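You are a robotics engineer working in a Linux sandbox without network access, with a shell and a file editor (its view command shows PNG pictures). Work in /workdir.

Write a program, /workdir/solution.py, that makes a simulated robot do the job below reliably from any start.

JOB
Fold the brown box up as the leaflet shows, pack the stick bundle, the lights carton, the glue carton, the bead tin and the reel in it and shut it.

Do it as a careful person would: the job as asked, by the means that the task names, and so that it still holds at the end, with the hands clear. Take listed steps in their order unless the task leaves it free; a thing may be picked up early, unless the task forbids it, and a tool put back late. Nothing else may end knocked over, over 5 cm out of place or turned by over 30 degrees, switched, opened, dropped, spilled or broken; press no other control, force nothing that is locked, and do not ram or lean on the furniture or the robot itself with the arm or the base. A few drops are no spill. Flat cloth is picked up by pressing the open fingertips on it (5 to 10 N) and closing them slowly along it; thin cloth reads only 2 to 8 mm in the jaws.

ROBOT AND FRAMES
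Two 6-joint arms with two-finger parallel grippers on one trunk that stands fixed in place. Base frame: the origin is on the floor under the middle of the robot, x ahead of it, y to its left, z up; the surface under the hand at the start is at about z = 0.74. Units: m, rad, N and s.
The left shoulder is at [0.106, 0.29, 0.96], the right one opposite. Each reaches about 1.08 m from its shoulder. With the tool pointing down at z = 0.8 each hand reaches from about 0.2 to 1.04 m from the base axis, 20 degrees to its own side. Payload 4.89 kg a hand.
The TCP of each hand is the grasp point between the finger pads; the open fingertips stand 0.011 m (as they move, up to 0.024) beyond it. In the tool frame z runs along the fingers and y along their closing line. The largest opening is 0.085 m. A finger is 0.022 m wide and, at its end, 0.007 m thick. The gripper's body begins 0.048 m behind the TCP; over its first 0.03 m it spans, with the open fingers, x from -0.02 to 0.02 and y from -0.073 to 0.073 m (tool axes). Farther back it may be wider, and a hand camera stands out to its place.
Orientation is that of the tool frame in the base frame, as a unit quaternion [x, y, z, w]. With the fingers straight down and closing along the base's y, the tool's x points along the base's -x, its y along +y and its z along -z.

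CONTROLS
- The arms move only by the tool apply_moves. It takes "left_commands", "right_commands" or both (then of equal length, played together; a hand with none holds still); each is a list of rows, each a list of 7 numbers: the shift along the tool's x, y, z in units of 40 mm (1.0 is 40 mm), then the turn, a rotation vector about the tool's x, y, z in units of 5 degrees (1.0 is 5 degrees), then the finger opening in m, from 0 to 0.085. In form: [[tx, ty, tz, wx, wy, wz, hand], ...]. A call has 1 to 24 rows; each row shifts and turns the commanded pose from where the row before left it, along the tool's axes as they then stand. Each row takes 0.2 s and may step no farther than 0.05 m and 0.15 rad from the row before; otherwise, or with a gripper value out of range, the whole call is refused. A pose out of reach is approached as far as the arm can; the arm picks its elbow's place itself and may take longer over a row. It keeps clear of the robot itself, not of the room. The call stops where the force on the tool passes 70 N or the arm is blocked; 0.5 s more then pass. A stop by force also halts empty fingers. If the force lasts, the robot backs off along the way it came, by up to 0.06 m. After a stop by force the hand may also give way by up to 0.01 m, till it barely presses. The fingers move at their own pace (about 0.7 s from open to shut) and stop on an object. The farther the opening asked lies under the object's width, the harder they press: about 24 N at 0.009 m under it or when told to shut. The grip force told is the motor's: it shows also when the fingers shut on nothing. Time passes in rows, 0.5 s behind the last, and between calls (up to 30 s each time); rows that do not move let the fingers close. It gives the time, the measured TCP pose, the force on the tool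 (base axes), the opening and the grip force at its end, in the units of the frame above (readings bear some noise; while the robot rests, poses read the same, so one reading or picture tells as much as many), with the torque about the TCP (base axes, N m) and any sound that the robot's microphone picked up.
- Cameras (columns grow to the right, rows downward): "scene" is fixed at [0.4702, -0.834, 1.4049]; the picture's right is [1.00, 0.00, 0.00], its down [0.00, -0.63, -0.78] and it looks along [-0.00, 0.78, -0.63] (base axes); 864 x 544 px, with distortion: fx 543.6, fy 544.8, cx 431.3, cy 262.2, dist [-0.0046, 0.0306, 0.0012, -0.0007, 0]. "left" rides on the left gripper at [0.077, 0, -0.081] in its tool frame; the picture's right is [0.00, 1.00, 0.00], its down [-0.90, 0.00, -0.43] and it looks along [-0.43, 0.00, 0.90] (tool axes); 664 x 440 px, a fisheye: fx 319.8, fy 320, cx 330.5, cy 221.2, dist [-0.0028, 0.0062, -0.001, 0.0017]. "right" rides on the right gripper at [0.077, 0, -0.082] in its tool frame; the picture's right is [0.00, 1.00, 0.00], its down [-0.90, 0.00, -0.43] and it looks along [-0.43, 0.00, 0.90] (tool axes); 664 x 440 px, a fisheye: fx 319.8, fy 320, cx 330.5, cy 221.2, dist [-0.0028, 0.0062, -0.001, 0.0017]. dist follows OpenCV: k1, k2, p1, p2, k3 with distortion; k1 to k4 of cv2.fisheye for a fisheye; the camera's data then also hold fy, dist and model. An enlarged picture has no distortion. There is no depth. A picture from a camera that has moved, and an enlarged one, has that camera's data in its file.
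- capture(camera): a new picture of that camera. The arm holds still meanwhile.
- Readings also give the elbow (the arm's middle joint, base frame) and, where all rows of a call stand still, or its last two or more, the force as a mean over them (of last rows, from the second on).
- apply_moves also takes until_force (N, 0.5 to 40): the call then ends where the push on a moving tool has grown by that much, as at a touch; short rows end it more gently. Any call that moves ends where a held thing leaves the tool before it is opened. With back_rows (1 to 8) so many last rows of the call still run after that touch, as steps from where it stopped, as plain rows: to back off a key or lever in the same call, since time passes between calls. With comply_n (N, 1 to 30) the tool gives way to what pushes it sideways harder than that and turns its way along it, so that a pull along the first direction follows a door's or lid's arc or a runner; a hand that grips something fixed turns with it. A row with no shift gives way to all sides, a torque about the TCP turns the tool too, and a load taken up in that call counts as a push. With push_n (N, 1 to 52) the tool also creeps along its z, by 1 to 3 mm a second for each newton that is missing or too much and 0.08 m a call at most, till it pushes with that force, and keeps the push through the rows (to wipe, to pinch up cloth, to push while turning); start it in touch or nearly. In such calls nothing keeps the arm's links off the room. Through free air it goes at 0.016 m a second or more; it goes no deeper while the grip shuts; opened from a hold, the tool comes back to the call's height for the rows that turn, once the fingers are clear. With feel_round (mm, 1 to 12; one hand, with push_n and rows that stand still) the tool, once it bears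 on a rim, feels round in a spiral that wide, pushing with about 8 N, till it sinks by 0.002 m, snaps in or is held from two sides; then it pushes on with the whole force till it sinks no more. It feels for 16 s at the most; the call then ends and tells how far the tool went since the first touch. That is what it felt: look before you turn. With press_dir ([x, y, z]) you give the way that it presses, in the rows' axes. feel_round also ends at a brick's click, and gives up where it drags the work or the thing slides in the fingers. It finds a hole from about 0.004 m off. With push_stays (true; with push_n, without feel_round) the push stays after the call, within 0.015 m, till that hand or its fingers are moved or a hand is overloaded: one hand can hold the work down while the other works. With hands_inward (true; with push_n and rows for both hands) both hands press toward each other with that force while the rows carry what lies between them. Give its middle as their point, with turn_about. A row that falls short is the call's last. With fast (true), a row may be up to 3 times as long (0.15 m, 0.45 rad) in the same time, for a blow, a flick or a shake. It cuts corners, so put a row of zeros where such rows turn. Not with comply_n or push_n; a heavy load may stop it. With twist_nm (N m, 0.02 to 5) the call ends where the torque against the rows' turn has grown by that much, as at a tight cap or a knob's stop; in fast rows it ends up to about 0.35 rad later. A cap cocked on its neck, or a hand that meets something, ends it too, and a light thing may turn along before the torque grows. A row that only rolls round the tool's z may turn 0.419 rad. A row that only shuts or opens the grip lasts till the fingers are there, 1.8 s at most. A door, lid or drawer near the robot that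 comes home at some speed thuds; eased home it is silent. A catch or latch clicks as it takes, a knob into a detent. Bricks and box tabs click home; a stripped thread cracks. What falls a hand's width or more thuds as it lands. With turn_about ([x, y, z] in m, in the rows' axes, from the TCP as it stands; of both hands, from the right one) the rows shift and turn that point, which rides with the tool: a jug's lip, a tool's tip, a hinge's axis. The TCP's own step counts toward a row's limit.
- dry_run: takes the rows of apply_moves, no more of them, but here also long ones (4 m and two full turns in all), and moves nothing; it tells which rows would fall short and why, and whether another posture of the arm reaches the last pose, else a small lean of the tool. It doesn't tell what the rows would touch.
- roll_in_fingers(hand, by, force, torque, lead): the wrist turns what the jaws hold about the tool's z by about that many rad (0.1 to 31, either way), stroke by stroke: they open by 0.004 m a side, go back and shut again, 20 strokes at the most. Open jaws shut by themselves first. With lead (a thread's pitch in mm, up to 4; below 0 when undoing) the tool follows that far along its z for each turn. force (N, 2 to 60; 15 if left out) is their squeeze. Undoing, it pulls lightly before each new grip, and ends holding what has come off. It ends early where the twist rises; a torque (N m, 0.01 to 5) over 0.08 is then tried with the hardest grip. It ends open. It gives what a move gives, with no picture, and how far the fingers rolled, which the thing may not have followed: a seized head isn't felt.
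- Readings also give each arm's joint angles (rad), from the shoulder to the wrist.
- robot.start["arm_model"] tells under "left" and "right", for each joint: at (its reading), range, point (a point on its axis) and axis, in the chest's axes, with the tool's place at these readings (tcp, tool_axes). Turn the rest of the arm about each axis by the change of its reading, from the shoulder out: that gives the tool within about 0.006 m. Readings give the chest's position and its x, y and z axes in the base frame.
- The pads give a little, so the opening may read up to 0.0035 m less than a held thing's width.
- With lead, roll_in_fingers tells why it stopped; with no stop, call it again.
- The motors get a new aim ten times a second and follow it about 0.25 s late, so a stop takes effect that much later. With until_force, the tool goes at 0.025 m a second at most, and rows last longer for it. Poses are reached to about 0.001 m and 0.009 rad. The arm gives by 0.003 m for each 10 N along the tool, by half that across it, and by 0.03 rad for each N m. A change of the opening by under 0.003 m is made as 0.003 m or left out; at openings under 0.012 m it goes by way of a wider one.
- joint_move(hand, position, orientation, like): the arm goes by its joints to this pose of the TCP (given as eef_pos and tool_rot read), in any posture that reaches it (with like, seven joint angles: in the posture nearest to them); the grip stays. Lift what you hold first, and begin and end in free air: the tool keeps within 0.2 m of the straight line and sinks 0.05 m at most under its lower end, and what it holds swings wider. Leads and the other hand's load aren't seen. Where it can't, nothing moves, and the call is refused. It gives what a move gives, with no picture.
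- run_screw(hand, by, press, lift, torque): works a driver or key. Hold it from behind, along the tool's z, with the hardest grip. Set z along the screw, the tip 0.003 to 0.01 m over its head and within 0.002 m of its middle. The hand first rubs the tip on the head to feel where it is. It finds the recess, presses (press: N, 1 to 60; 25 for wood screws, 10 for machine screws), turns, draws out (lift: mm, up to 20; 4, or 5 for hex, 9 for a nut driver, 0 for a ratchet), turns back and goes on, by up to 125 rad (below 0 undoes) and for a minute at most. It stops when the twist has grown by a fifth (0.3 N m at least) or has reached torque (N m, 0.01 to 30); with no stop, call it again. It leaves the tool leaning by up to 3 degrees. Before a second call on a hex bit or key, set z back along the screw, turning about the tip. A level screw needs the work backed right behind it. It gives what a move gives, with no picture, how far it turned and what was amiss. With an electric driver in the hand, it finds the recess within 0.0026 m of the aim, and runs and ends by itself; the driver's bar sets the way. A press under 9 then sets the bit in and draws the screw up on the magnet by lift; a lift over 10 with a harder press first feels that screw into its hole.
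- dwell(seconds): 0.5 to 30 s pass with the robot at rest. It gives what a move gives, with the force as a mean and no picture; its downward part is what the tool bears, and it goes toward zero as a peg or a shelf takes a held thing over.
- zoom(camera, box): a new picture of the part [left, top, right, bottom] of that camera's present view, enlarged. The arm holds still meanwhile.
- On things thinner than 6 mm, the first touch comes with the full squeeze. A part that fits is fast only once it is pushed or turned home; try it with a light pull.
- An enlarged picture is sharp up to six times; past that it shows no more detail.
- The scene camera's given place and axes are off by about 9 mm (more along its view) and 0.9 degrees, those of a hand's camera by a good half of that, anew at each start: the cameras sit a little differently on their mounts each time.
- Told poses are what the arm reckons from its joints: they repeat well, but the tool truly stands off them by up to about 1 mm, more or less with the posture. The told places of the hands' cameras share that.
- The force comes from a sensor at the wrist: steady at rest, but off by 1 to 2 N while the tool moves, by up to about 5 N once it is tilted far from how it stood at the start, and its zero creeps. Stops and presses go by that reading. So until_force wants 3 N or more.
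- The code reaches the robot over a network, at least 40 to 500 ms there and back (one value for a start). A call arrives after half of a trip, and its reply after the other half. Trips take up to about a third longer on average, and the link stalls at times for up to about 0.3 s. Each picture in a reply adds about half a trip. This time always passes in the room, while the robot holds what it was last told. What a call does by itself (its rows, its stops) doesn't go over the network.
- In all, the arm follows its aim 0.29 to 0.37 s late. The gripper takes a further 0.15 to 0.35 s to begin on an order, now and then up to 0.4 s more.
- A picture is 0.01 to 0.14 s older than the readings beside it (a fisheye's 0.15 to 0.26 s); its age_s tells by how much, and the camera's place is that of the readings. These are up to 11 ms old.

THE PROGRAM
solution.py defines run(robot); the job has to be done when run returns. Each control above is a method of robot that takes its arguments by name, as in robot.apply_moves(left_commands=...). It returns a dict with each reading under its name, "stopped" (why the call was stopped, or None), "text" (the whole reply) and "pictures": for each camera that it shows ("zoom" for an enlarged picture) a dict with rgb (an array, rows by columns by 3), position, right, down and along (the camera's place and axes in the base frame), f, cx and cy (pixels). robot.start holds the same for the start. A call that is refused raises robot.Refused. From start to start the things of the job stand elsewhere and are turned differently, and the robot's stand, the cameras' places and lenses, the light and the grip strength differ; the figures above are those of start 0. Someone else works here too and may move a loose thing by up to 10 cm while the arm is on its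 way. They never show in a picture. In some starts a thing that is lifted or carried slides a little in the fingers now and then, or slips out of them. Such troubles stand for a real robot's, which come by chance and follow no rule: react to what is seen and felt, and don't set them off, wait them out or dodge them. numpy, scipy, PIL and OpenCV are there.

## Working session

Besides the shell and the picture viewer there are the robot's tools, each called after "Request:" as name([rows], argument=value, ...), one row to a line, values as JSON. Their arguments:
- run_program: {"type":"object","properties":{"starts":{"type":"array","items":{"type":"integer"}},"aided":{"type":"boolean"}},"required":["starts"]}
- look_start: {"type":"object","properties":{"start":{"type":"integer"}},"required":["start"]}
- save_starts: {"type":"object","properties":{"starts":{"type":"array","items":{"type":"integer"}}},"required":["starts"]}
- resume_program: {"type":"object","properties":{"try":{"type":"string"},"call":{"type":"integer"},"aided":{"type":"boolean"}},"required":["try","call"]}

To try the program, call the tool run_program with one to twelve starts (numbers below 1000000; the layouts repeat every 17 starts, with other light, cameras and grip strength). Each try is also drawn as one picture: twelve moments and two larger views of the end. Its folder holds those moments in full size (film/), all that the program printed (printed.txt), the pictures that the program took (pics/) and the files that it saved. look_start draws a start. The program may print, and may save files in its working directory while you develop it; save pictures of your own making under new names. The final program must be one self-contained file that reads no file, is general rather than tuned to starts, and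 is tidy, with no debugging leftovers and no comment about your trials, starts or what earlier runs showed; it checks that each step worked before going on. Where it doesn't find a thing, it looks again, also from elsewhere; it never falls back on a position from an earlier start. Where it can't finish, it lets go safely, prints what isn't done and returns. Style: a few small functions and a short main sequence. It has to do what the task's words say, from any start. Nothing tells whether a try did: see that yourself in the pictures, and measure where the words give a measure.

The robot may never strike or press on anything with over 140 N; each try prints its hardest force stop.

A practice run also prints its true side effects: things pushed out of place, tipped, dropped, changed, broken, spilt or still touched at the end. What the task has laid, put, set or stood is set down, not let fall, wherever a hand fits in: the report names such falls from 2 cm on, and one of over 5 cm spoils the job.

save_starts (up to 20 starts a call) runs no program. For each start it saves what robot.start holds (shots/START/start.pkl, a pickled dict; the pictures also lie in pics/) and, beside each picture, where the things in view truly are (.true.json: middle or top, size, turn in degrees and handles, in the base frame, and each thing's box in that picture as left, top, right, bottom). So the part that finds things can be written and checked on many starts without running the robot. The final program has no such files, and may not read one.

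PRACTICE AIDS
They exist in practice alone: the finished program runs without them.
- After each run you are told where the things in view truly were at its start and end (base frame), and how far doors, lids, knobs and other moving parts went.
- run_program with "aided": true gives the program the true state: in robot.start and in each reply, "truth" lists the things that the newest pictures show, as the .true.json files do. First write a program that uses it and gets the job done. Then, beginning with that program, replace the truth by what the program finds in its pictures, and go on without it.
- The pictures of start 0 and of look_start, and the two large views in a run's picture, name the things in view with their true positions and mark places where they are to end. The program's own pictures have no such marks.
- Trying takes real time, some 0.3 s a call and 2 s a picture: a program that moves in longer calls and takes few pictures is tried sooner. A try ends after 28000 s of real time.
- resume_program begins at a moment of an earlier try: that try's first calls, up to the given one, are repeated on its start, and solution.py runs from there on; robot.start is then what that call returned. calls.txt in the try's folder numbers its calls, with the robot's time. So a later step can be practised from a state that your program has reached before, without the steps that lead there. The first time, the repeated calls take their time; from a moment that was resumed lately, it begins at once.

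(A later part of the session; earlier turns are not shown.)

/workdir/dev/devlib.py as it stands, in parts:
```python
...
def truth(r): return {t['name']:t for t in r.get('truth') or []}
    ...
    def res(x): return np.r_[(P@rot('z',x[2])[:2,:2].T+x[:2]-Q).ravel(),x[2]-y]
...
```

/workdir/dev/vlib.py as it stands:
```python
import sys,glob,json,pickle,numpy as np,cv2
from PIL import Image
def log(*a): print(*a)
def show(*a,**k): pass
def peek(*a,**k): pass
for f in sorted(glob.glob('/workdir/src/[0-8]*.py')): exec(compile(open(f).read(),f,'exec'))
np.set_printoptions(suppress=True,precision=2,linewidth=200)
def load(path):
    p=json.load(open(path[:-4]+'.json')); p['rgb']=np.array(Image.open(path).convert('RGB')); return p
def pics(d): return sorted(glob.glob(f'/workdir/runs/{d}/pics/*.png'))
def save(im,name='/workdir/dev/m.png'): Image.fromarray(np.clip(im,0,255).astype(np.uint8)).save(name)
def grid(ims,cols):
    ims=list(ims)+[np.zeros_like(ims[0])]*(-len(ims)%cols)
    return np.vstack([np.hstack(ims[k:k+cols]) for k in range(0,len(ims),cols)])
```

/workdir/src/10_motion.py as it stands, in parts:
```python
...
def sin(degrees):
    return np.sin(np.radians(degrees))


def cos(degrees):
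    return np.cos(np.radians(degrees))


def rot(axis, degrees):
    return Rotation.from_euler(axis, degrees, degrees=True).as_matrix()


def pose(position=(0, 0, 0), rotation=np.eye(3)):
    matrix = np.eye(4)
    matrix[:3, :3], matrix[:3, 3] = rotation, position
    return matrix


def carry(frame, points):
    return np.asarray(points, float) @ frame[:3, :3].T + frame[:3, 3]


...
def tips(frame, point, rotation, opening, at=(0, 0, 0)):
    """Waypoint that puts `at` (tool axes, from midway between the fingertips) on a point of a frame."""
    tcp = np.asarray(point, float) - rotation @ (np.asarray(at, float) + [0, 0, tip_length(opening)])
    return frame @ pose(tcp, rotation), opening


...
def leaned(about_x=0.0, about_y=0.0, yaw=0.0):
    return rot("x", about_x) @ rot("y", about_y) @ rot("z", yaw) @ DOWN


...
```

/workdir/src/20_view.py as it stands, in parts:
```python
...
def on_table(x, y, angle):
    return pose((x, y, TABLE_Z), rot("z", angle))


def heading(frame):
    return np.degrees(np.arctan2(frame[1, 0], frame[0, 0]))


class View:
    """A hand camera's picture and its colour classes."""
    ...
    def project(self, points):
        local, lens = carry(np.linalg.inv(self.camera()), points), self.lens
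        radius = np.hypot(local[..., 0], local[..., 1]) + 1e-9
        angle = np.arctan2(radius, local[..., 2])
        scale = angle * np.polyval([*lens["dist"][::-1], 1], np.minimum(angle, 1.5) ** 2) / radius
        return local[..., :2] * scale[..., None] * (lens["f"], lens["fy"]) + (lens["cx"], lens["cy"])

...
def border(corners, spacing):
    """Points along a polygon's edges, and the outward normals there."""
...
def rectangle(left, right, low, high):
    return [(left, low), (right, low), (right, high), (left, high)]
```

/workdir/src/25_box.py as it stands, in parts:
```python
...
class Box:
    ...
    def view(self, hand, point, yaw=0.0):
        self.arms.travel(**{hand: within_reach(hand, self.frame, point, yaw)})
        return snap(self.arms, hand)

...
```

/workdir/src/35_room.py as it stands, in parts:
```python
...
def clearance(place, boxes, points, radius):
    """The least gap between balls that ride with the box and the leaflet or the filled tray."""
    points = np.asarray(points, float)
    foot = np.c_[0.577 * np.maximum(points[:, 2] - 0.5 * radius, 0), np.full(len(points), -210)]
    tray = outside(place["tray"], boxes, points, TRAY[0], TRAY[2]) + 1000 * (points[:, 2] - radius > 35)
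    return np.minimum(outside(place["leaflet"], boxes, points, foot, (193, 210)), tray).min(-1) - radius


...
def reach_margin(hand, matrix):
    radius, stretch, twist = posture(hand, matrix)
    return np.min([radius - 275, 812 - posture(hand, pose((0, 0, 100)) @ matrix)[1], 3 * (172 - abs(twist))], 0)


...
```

View /workdir/dev/m.png

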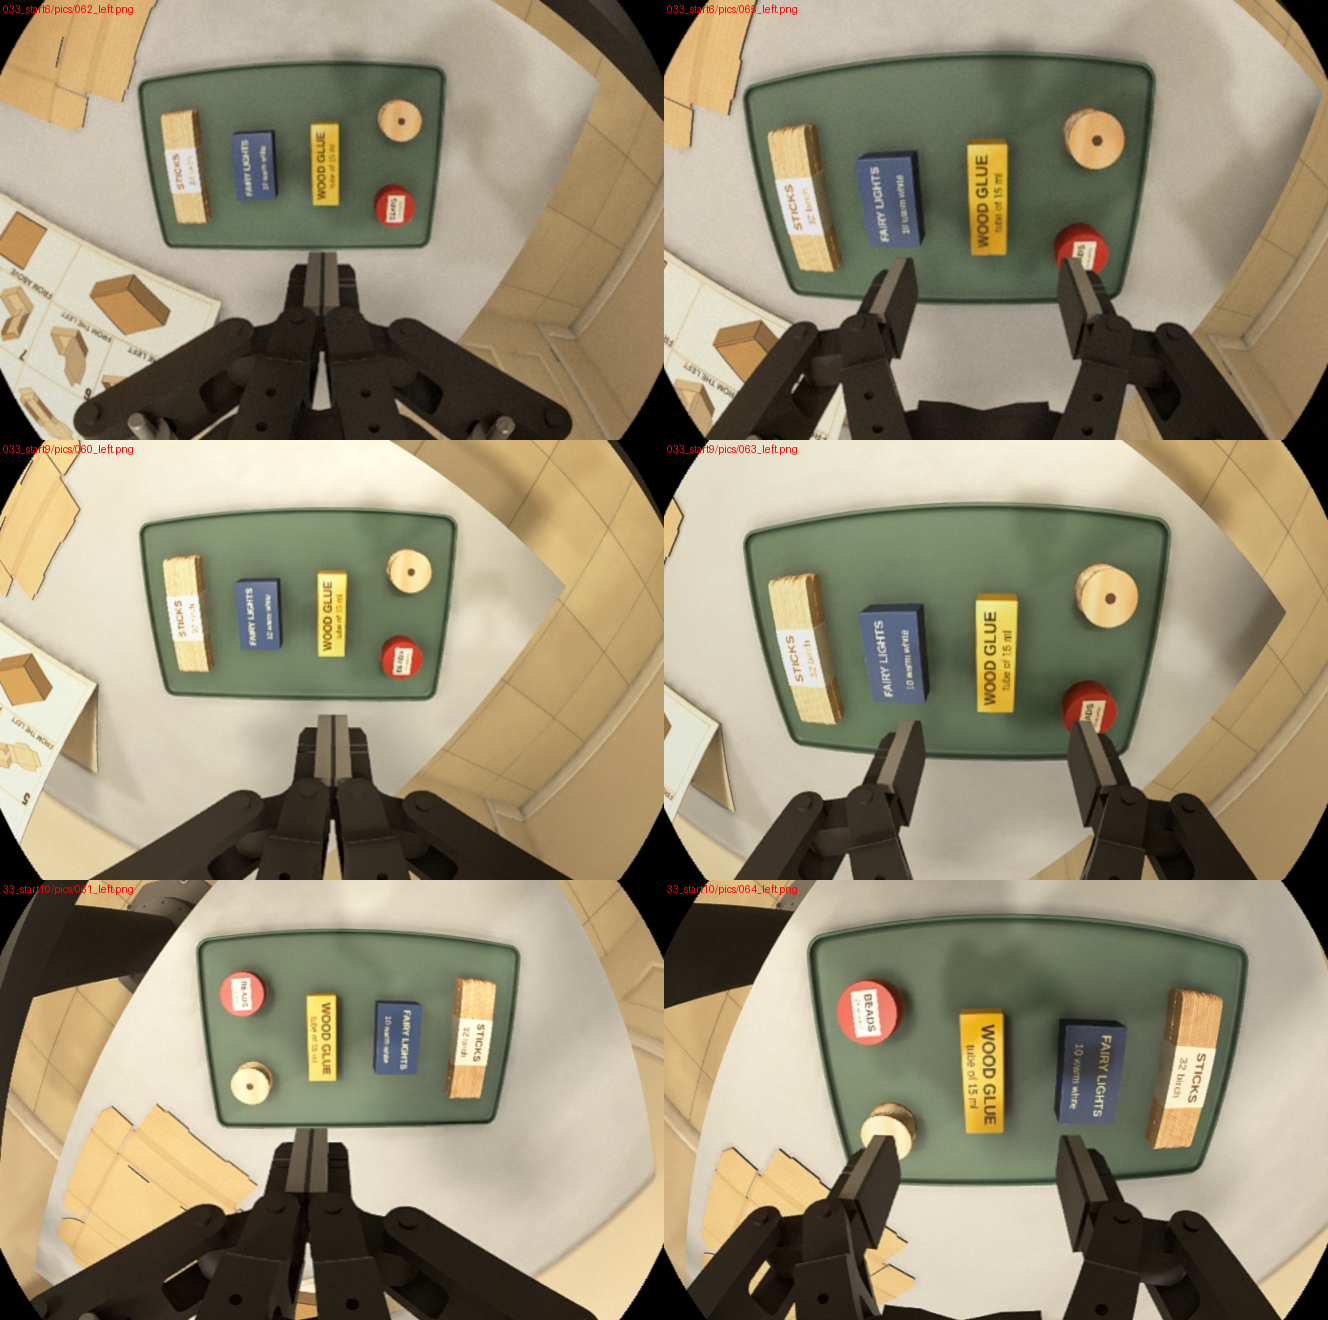

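```bash
cd /workdir && cat dev/t9.py; python3 - <<'EOF'
exec(open('dev/vlib.py').read())
L=pickle.load(open('dev/layouts2.pkl','rb'))
for s in range(17):
    P=L[s]; T={}
    for f in glob.glob(f'shots/{s}/**/*.true.json',recursive=True):
        d=json.load(open(f)); d=d if isinstance(d,list) else d.get('things',d)
        for t in d: T[t['name']]=t
    out=f"{s:2} box {P['box'][:2,3].round()} tray {P['tray'][:2,3].round()} {heading(P['tray']):.0f} leaf {P['leaflet'][:2,3].round()} {heading(P['leaflet']):.0f} |"
    for n in ('stick bundle','lights carton','glue carton','bead tin','reel'):
        if n not in T: out+=' ?'; continue
        c=np.array(T[n]['centre'])*1000; F=on_table(c[0],c[1],T[n]['yaw']+(90 if 'lights' in n else 0)); res=[]
        for yaw in (0,180):
            R=leaned(yaw=yaw); p=np.array([0,0,10.])
            PP={**P,'tray':on_table(5000,0,0)}
            res.append(min(reach_margin('left',F@tips(np.eye(4),p,R,0)[0]),clearance(PP,F,[p+R@(x,0,-122) for x in (-15,65)],40),clearance(PP,F,[p+R@(0,y,-85) for y in (-55,55)],20)))
        out+=f" {res[0]:.0f}/{res[1]:.0f}"
    print(out)
print(T['reel'],T['stick bundle'])
EOF
```

```text
exec(open('/workdir/dev/vlib.py').read())
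import time
L=pickle.load(open('dev/layouts2.pkl','rb'))
def after(st):
    if st=='front': return {'front':90,'rim':90,'inner':90}
    return {st:{'side':82,'ear':86,'wing':92,'back':35,'flap':56}.get(st if isinstance(st,str) else st[0],0)}
nm=lambda st: st if isinstance(st,str) else st[0]+''.join('+' if k>0 else '-' for k in st[1:])
for s in map(int,sys.argv[1:]) if sys.argv[1:] else range(17):
    l=L[s]; l['leaflet']=l['leaf']; F=l['box']; A={}; out=f'{s:2d} ({F[0,3]:.0f},{F[1,3]:.0f},{heading(F):.0f})'; t=time.time()
    for st in STEPS:
        m=min(room_to_lie(l,F,A),room_to_work(l,F,st))
        if m<6 or st=='back':
            G=best_place(l,F,A,st); m=min(room_to_lie(l,G,A),room_to_work(l,G,st))
            if not np.allclose(F,G) or m<6: out+=f' {nm(st)}>({G[0,3]:.0f},{G[1,3]:.0f},{heading(G):.0f})m{m:.0f}'
            F=G
        A.update(after(st))
    print(out,f'{time.time()-t:.0f}s',flush=True)Traceback (most recent call last):
  File "<stdin>", line 8, in <module>
KeyError: 'leaflet'
```

```bash
cd /workdir && cat > dev/t12.py <<'EOF'
exec(open('dev/vlib.py').read())
L=pickle.load(open('dev/layouts2.pkl','rb'))
for s in range(17):
    P=L[s]; P['leaflet']=P['leaf']; T={}
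    for f in glob.glob(f'shots/{s}/**/*.true.json',recursive=True):
        d=json.load(open(f)); d=d if isinstance(d,list) else d.get('things',d)
        for t in d: T[t['name']]=t
    out=f"{s:2} box {P['box'][:2,3].round()} tray {P['tray'][:2,3].round()} {heading(P['tray']):.0f} leaf {P['leaflet'][:2,3].round()} {heading(P['leaflet']):.0f} |"
    for n in ('stick bundle','lights carton','glue carton','bead tin','reel'):
        if n not in T: out+=' ?'; continue
        c=np.array(T[n]['centre'])*1000; F=on_table(c[0],c[1],T[n]['yaw']+(90 if 'lights' not in n else 0)); res=[]
        for yaw in (0,180):
            R=leaned(yaw=yaw); p=np.array([0,0,10.])
            PP={**P,'tray':on_table(5000,0,0)}
            res.append(min(reach_margin('left',F@tips(np.eye(4),p,R,0)[0]),clearance(PP,F,[p+R@(x,0,-122) for x in (-15,65)],40),clearance(PP,F,[p+R@(0,y,-85) for y in (-55,55)],20)))
        out+=f" {res[0]:.0f}/{res[1]:.0f}"
    print(out)
for n in ('reel','stick bundle','lights carton','glue carton','bead tin','green picking tray'): print(T.get(n))
EOF
python3 dev/t12.py
```

```text
 0 box [ 450. -122.] tray [572. 279.] 78 leaf [ 693. -133.] 13 | 111/6 158/113 170/14 151/37 157/3
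 1 box [ 409. -209.] tray [429. 256.] -60 leaf [ 623. -189.] -4 | 81/81 113/113 74/151 74/170 46/168
 2 box [ 473. -197.] tray [531. 177.] 68 leaf [ 682. -237.] -6 | 7/150 206/206 -1/177 -15/123 8/134
 3 box [388. -61.] tray [446. 268.] 64 leaf [660. -20.] -3 | 26/26 97/97 39/164 16/170 44/138
 4 box [ 443. -126.] tray [549. 298.] 17 leaf [ 705. -167.] 19 | 189/189 220/14 126/176 73/111 57/107
 5 box [ 424. -332.] tray [460. 128.] 32 leaf [ 694. -161.] -13 | 215/67 143/246 184/94 144/125 107/99
 6 box [ 327. -293.] tray [423.  85.] 20 leaf [ 610. -151.] -3 | 131/86 121/188 183/117 158/149 110/110
 7 box [ 426. -205.] tray [477. 279.] 15 leaf [ 582. -176.] 11 | 102/52 31/153 155/155 167/167 87/87
 8 box [418. -98.] tray [418. 214.] -76 leaf [ 656. -102.] 14 | 63/63 109/109 40/128 45/77 16/126
 9 box [ 541. -275.] tray [534. 199.] 29 leaf [ 754. -194.] 3 | 137/103 103/192 214/137 193/167 136/136
10 box [ 461. -133.] tray [492. 276.] -45 leaf [ 684. -167.] -13 | 213/91 199/114 171/127 110/110 192/158
11 box [ 834. -210.] tray [554. 142.] 39 leaf [966.  13.] 35 | 102/200 266/136 74/237 55/250 74/191
12 box [ 390. -276.] tray [414. 135.] -24 leaf [ 655. -164.] -4 | 175/175 184/-8 202/202 191/191 215/227
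13 box [ 447. -117.] tray [431. 265.] -3 leaf [635. -27.] 5 | 108/108 122/-17 147/147 146/146 120/120
14 box [ 477. -279.] tray [490. 158.] 40 leaf [ 759. -186.] -12 | 103/138 206/138 72/268 50/267 71/215
15 box [ 566. -280.] tray [645. 192.] 0 leaf [ 754. -263.] 6 | 244/248 204/-1 108/158 126/126 66/87
16 box [402. -66.] tray [587. 268.] -5 leaf [ 611. -147.] 8 | 198/198 158/0 65/113 72/59 -8/37
{'name': 'reel', 'centre': [0.616, 0.159, 0.754], 'size': [0.036, 0.036, 0.02], 'yaw': -7.0, 'tilt': 0, 'foot_top_z': [0.744, 0.764], 'box': [123, 195, 150, 224]}
{'name': 'stick bundle', 'centre': [0.598, 0.368, 0.754], 'size': [0.113, 0.033, 0.02], 'yaw': -7.0, 'tilt': 0, 'foot_top_z': [0.744, 0.764], 'box': [262, 144, 294, 238]}
{'name': 'lights carton', 'centre': [0.59, 0.296, 0.754], 'size': [0.064, 0.038, 0.02], 'yaw': -7.0, 'tilt': 0, 'foot_top_z': [0.744, 0.764], 'box': [202, 159, 239, 216]}
{'name': 'glue carton', 'centre': [0.582, 0.231, 0.753], 'size': [0.076, 0.024, 0.019], 'yaw': -7.0, 'tilt': 0, 'foot_top_z': [0.744, 0.763], 'box': [159, 152, 189, 215]}
{'name': 'bead tin', 'centre': [0.533, 0.169, 0.753], 'size': [0.039, 0.039, 0.019], 'yaw': -7.0, 'tilt': 0, 'foot_top_z': [0.744, 0.763], 'box': [114, 134, 147, 169]}
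{'name': 'green picking tray', 'centre': [0.587, 0.268, 0.745], 'size': [0.19, 0.3, 0.01], 'yaw': -7.0, 'tilt': 0, 'foot_top_z': [0.74, 0.75], 'box': [99, 92, 325, 261]}
```

Request:
save_starts(starts=[17,18,19,20,21,22,23,24,25,26,27,28,29,30,31,32,33,34,35,36])

```text
shots/17: start.pkl, pics/000_scene.true.json, pics/000_right.true.json, pics/000_left.true.json
shots/18: start.pkl, pics/000_scene.true.json, pics/000_right.true.json, pics/000_left.true.json
shots/19: start.pkl, pics/000_scene.true.json, pics/000_right.true.json, pics/000_left.true.json
shots/20: start.pkl, pics/000_scene.true.json, pics/000_right.true.json, pics/000_left.true.json
shots/21: start.pkl, pics/000_scene.true.json, pics/000_right.true.json, pics/000_left.true.json
shots/22: start.pkl, pics/000_scene.true.json, pics/000_right.true.json, pics/000_left.true.json
shots/23: start.pkl, pics/000_scene.true.json, pics/000_right.true.json, pics/000_left.true.json
shots/24: start.pkl, pics/000_scene.true.json, pics/000_right.true.json, pics/000_left.true.json
shots/25: start.pkl, pics/000_scene.true.json, pics/000_right.true.json, pics/000_left.true.json
shots/26: start.pkl, pics/000_scene.true.json, pics/000_right.true.json, pics/000_left.true.json
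shots/27: start.pkl, pics/000_scene.true.json, pics/000_right.true.json, pics/000_left.true.json
shots/28: start.pkl, pics/000_scene.true.json, pics/000_right.true.json, pics/000_left.true.json
shots/29: start.pkl, pics/000_scene.true.json, pics/000_right.true.json, pics/000_left.true.json
shots/30: start.pkl, pics/000_scene.true.json, pics/000_right.true.json, pics/000_left.true.json
shots/31: start.pkl, pics/000_scene.true.json, pics/000_right.true.json, pics/000_left.true.json
shots/32: start.pkl, pics/000_scene.true.json, pics/000_right.true.json, pics/000_left.true.json
shots/33: start.pkl, pics/000_scene.true.json, pics/000_right.true.json, pics/000_left.true.json
shots/34: start.pkl, pics/000_scene.true.json, pics/000_right.true.json, pics/000_left.true.json
shots/35: start.pkl, pics/000_scene.true.json, pics/000_right.true.json, pics/000_left.true.json
shots/36: start.pkl, pics/000_scene.true.json, pics/000_right.true.json, pics/000_left.true.json
```

```bash
cd /workdir && ls shots/17 shots/17/pics; cat > dev/t13.py <<'EOF'
exec(open('dev/vlib.py').read())
import matplotlib; 
EOF
python3 -c "import matplotlib; print(matplotlib.__version__)"
```

```text
shots/17:
pics
start.pkl

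shots/17/pics:
000_left.json
000_left.png
000_left.true.json
000_right.json
000_right.png
000_right.true.json
000_scene.json
000_scene.png
000_scene.true.jsonTraceback (most recent call last):
  File "<string>", line 1, in <module>
    import matplotlib; print(matplotlib.__version__)
    ^^^^^^^^^^^^^^^^^
ModuleNotFoundError: No module named 'matplotlib'
```

```bash
cd /workdir && cat > dev/t13.py <<'EOF'
exec(open('dev/vlib.py').read())
names=('stick bundle','lights carton','glue carton','bead tin','reel')
tiles=[]
for s in range(37):
    f=f'shots/{s}/pics/000_left.png'; V=View(load(f),'left',np.zeros((2,6)))
    d=json.load(open(f[:-4]+'.true.json')); d=d if isinstance(d,list) else d['things']; T={t['name']:t for t in d}
    if not all(n in T for n in names): continue
    L=np.log(V.rgb+5); rg=L[...,0]-L[...,1]; gb=L[...,1]-L[...,2]; out=f'{s:2}'
    for n in names:
        l,t,r,b=T[n]['box']; sl=np.s_[max(t,0):b,max(l,0):r]
        m=(V.green[sl]<0)&(V.rgb[sl].max(2)>50)
        m=cv2.erode(m.astype(np.uint8),np.ones((3,3)))>0
        if m.sum()<20: out+=' |   -'; continue
        a=np.percentile(rg[sl][m],[30,60,90]); c=np.percentile(gb[sl][m],[10,40,80])
        out+=' |'+' '.join(f'{100*v:4.0f}' for v in (*a,*c))
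    print(out)
EOF
python3 dev/t13.py
```

```text
 0 |   4   16   27   22   26   33 |  -6   -3    1  -18  -11   19 |   0    8   28   23   49   74 |   4   40   62    6   14   23 |   0    2   21   16   23   30
 1 |  -5    1    8    0   19   26 |  -6   -2    1   -3    1   20 |  -5   -0    7   19   22   35 |   5   52   80    5   19   23 |   1    4    9   19   22   28
 2 |  -2    5   16    6   22   33 |  -3    3    6   -1    4   22 |  -3    8   21   22   25   67 |   8   63   97    9   24   30 |  10   14   21   25   30   37
 3 |  -7   -5    6   17   20   23 |  -6   -3    2  -10    5   21 |  -5   -1    7   10   21   25 |   2   53   85    5   19   27 |   1    4   17   19   22   30
 4 |  -2   20   23    4   19   42 |  -4   -2   -1   -6   -1    1 |   2    5   10   29   55   67 |  19   64   92    5   16   24 |   6    9   16   26   30   36
 5 |  -4    0    6    0   21   27 |  -4   -2    1   -6    4   22 |  -3    0   10   21   23   52 |  -2   26   79   11   24   27 |   5    5    7   11   13   23
 6 |  -3    4   13    5   18   25 |  -4   -2    1  -14   18   21 |  -3   -1   11   19   21   42 |  -0   25   56   18   22   28 |   5    6    8    8    9   13
 7 |  -6    3   13    6   20   31 |  -6   -3    2  -14   -4   19 |  -0    2    9    0   20   39 |   7   56  100   14   22   28 |  23   26   30   29   39   44
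 8 |   6    7   16   10   12   22 |   6    7   15   10   12   22 |  -6   -6    0   22   23   25 |  -5    2   67    8   21   23 |  -3    0   23   16   23   30
 9 |  -3    2   12    6   23   31 |  -7   -6   -1    1   22   24 |  -6    0   13   22   24   44 |   2   38   58    4   15   22 |   0    0   10    8   15   25
10 |  -3    3   15    4   20   31 |  -4    0    3   -1    9   21 |  -5    1   15   20   22   53 |  -8   -7   -6   21   22   23 |  -6    1   17   19   22   27
11 |  -2    2   13    2   22   27 |  -3    0    5    0   21   24 |  -4    1   17   21   23   58 |   5   39   92   11   22   27 |   8   11   22   23   28   34
12 |  -1    2    8    2   20   27 |  -2    1    2   -8    0   20 |  -3    0   15   20   21   46 |   5    7   18    8    8   25 |  -3    0   20   19   21   28
13 |   0   15   24   14   21   42 |  -1    0    1   -5   -1    0 |  -1    0    8    2   18   25 |  -4   16   51    3   15   20 |  -0    0   13   11   19   25
14 |  -3    1   20    8   23   34 |  -3   -2    2   -8   13   23 |  -3    1    6   13   22   25 |   4   25   45    6   13   22 |   8   11   18   24   30   35
15 |   1   14   20    6   23   39 |  -5   -2    0  -16   -8    2 |   0    3   14   18   38   62 |   2   32   49    2    9   19 |   2    6   16   20   24   31
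16 |   2    8   14    0   23   32 |  -7   -4   -1  -12    3   18 |   1    9   28   22   49   92 |  11   63   89    4   18   27 |   2    6   18   19   24   33
17 |  -0    8   17    6   21   33 |  -8   -7   -4   -1   16   19 |  -6    1    8   18   20   41 |   4   35   54   10   13   20 |  -4    5   17   20   23   30
18 |  -7   -4   12  -15  -10   18 |  -7   -6   -3  -15   -9   16 |  -6   -2    3    7   16   21 |   5   58   75    2   12   18 |   3    7   12   19   24   30
19 |  -1    4    9    5   23   30 |  -2    4    6   -2    3   23 |  -1    4   17   23   27   58 |   6   55   99   10   25   33 |   2    6   19   24   28   34
20 |  -3    0   10    2   19   31 |  -4    1    3   -6    1   19 |  -4    0    8   11   21   30 |   2   44   87    6   21   25 |   0    1   12   15   21   28
21 |  -2    9   18   11   25   39 |  -8   -7   -2   -1   20   24 |  -4    5   15   24   38   65 |   8   49   72    6   17   25 |   3    6   16   22   26   33
22 |  -6    1   11    4   19   23 |  -6   -5   -2  -12   19   21 |  -6   -4    6   -1   20   28 |   3    4   10    9   10   22 |   3    4    9    9   10   21
23 |  -1    0    6    1   20   25 |  -0    0    4    0    3   20 |   0    1    5   10   21   26 |   1   16   30    2   10   18 |   0    1   13   10   18   25
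24 |   0    4   11    1    9   25 |  -7   -5   -4  -19   -6   -2 |   0    4   12   28   42   56 |  11   57   83    1   10   18 |   2    4    8   15   18   23
25 |  -7   -6   -3  -17   19   20 |  -7   -5   -1  -17    5   20 |  -3    3   10   10   20   25 |   5   31   62    5   14   20 |   4    7   15   18   21   26
26 |  -3    7   16   10   20   32 |  -5   -3   11   17   21   24 |  -5   -2   18   20   22   51 |  -1   19   51    7   16   24 |  -4    6   23   20   23   29
27 |  -5    1   10    5   21   32 |  -7   -6   -2  -10   14   20 |  -6    0    4   15   20   26 |   0   16   37    2   14   20 |   0    0   11    7   17   25
28 |  -5   -0   13    0   21   24 |  -5   -1    2    0   19   21 |  -7   -0   13   19   21   51 |  -6   19   82    6   20   23 |   0    3   18   20   22   30
29 |   7    8   14   11   12   26 |   7    8   15   11   12   25 |   8    9   18   11   12   24 |   8    9   20   11   12   33 |   7    8   20   11   12   25
30 |   1   22   29   14   30   45 |  -4   -1    1  -10   -2   23 |  -4    0   20   22   24   61 |  -6   -5    6   21   22   24 |  -3    0   18   20   23   30
31 |  -3    1   20   -5   22   36 |  -4   -2    2   -8   10   23 |  -5   -1    8    9   23   27 |  -2   28   80    9   21   23 |   6   10   21   23   28   35
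32 |   4   18   23   13   26   42 |  -3    1    3  -14   -4    2 |   1    7   12   21   35   59 |   2   24   46    7   13   22 |   6   10   16   22   27   33
33 |   0    0    8    1   17   29 |  -5   -3    2  -19  -12    5 |   0    6   27   34   47   75 |   1   42   75    4   21   28 |   0    5   20   23   29   36
34 |   0    2   21    2   20   32 |  -6   -4   -3  -11   -0    5 |   0    6   22   35   45   82 |   2   30   48    2    9   20 |   0    0   16   10   18   31
35 |  -4    2   11   -1   17   26 |  -6   -1    2   -3    3   18 |  -5    2    8   18   20   41 |   6   50   85    4   18   22 |  10   13   17   24   30   35
36 |  -6   -5   -3   15   23   24 |  -6   -4    2  -13   20   24 |  -4    0   13   23   25   53 |   0   37  100   11   25   31 |   0    3   22   23   26   34
```

```bash
cd /workdir && cat > src/50_pack.py <<'EOF'


# ---------------------------------------------------------------- packing

THINGS = {  # colour, size (the jaws close along its y), place and turn in the box
    "stick bundle": ("wood", (113, 33, 20), (0, -60, 0)),
    "lights carton": ("blue", (38, 64, 20), (-45, 10, 0)),
    "glue carton": ("yellow", (76, 24, 19), (20, 16.5, 0)),
    "bead tin": ("red", (39, 39, 19), (22, -19.5, 90)),
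    "reel": ("wood", (36, 36, 20), (20, 51, 90))}


def footprint(size):
    if size[0] == size[1]:
        return [(size[0] / 2 * cos(a), size[0] / 2 * sin(a)) for a in range(0, 360, 15)]
    return rectangle(-size[0] / 2, size[0] / 2, -size[1] / 2, size[1] / 2)


def shape_mask(view, frame, size):
    points = border(footprint(size), 12)[0]
    points = np.r_[points, np.pad(footprint(size), ((0, 0), (0, 1)))]
    pixels = view.project(carry(frame, np.r_[points, points + (0, 0, size[2])]))
    hull = cv2.convexHull(np.rint(16 * pixels).astype(np.int32))
    return cv2.fillConvexPoly(np.zeros(view.lit.shape, np.uint8), hull, 255, cv2.LINE_AA, 4) / np.float32(255)
EOF
cat > dev/t13.py <<'EOF'
exec(open('dev/vlib.py').read())
for s in (6,9,10,11):
    T,B=pickle.load(open(f'runs/033_start{s}/truth.pkl','rb'))
    f=sorted(glob.glob(f'runs/033_start{s}/pics/*left.png'))[-2]; V=View(load(f),'left',np.zeros((2,6)))
    L=np.log(V.rgb+5); rg=L[...,0]-L[...,1]; gb=L[...,1]-L[...,2]; out=f'{s:2}'
    for n,(c,size,_) in THINGS.items():
        if n not in T: continue
        t=T[n]; F=pose((t['centre'][0]*1000,t['centre'][1]*1000,744),rot('z',t['yaw']+90*('lights' in n)))
        m=cv2.erode(shape_mask(V,F,size),np.ones((3,3)))>0.5; m&=V.green<0
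        a=np.percentile(rg[m],[10,50,90]); c=np.percentile(gb[m],[10,50,90])
        out+=' |'+' '.join(f'{100*v:4.0f}' for v in (*a,*c))
    print(out, V.rgb[m].mean(0))
EOF
python3 dev/t13.py
```

```text
 6 |   1   11   19    2   30   39 |  -9   -6    0  -19   -4   20 |  -3   17   25   29   97  131 |   1   37  112   14   24   40 |  -5   19   25   26   37   45 [186.13 153.96 104.16]
 9 |  -1    6   17    2   27   40 | -10   -7   -1  -17   -2   19 |   2    8   21   39   71  109 |   3   60  113   12   32   46 |  -6    9   14   27   31   39 [216.85 198.19 142.39]
10 |  -7   10   23   13   27   43 |  -9   -6    1   -6   11   21 |  -5    9   19   22   64   80 |  -5    5   55    5   16   24 |  -4    4   18   19   22   33 [195.68 187.21 147.02]
11 |   2    9   15    3   28   35 |  -1    3    5   -3    0   19 |  -1    8   24   21   30   76 |  -1   23   71    8   18   39 |  -1    7   19   23   27   37 [179.5  164.71 123.95]
```

```bash
cd /workdir && cat > dev/t13.py <<'EOF'
exec(open('dev/vlib.py').read())
ims=[]
for s in (6,9,10,11):
    f=sorted(glob.glob(f'runs/033_start{s}/pics/*left.png'))[-2]; V=View(load(f),'left',np.zeros((2,6)))
    L=np.log(V.rgb+5); rg=L[...,0]-L[...,1]; gb=L[...,1]-L[...,2]
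    H=np.histogram2d(gb[40:270,120:540].ravel(),rg[40:270,120:540].ravel(),bins=(330,250),range=((-0.8,2.5),(-0.6,1.9)))[0]
    h=np.dstack([np.log1p(H)*90]*3)
    h[80::50,:,2]+=90; h[:,10::50,2]+=90; h[80,:,0]+=120; h[:,60,0]+=120; h[30,:,2]+=90
    ims.append(np.vstack([h,cv2.resize(V.rgb[40:270,120:540],(250,137))]))
save(cv2.resize(grid(ims,4),None,fx=1.4,fy=1.4))
EOF
python3 dev/t13.py
```

```text
(no output)
```

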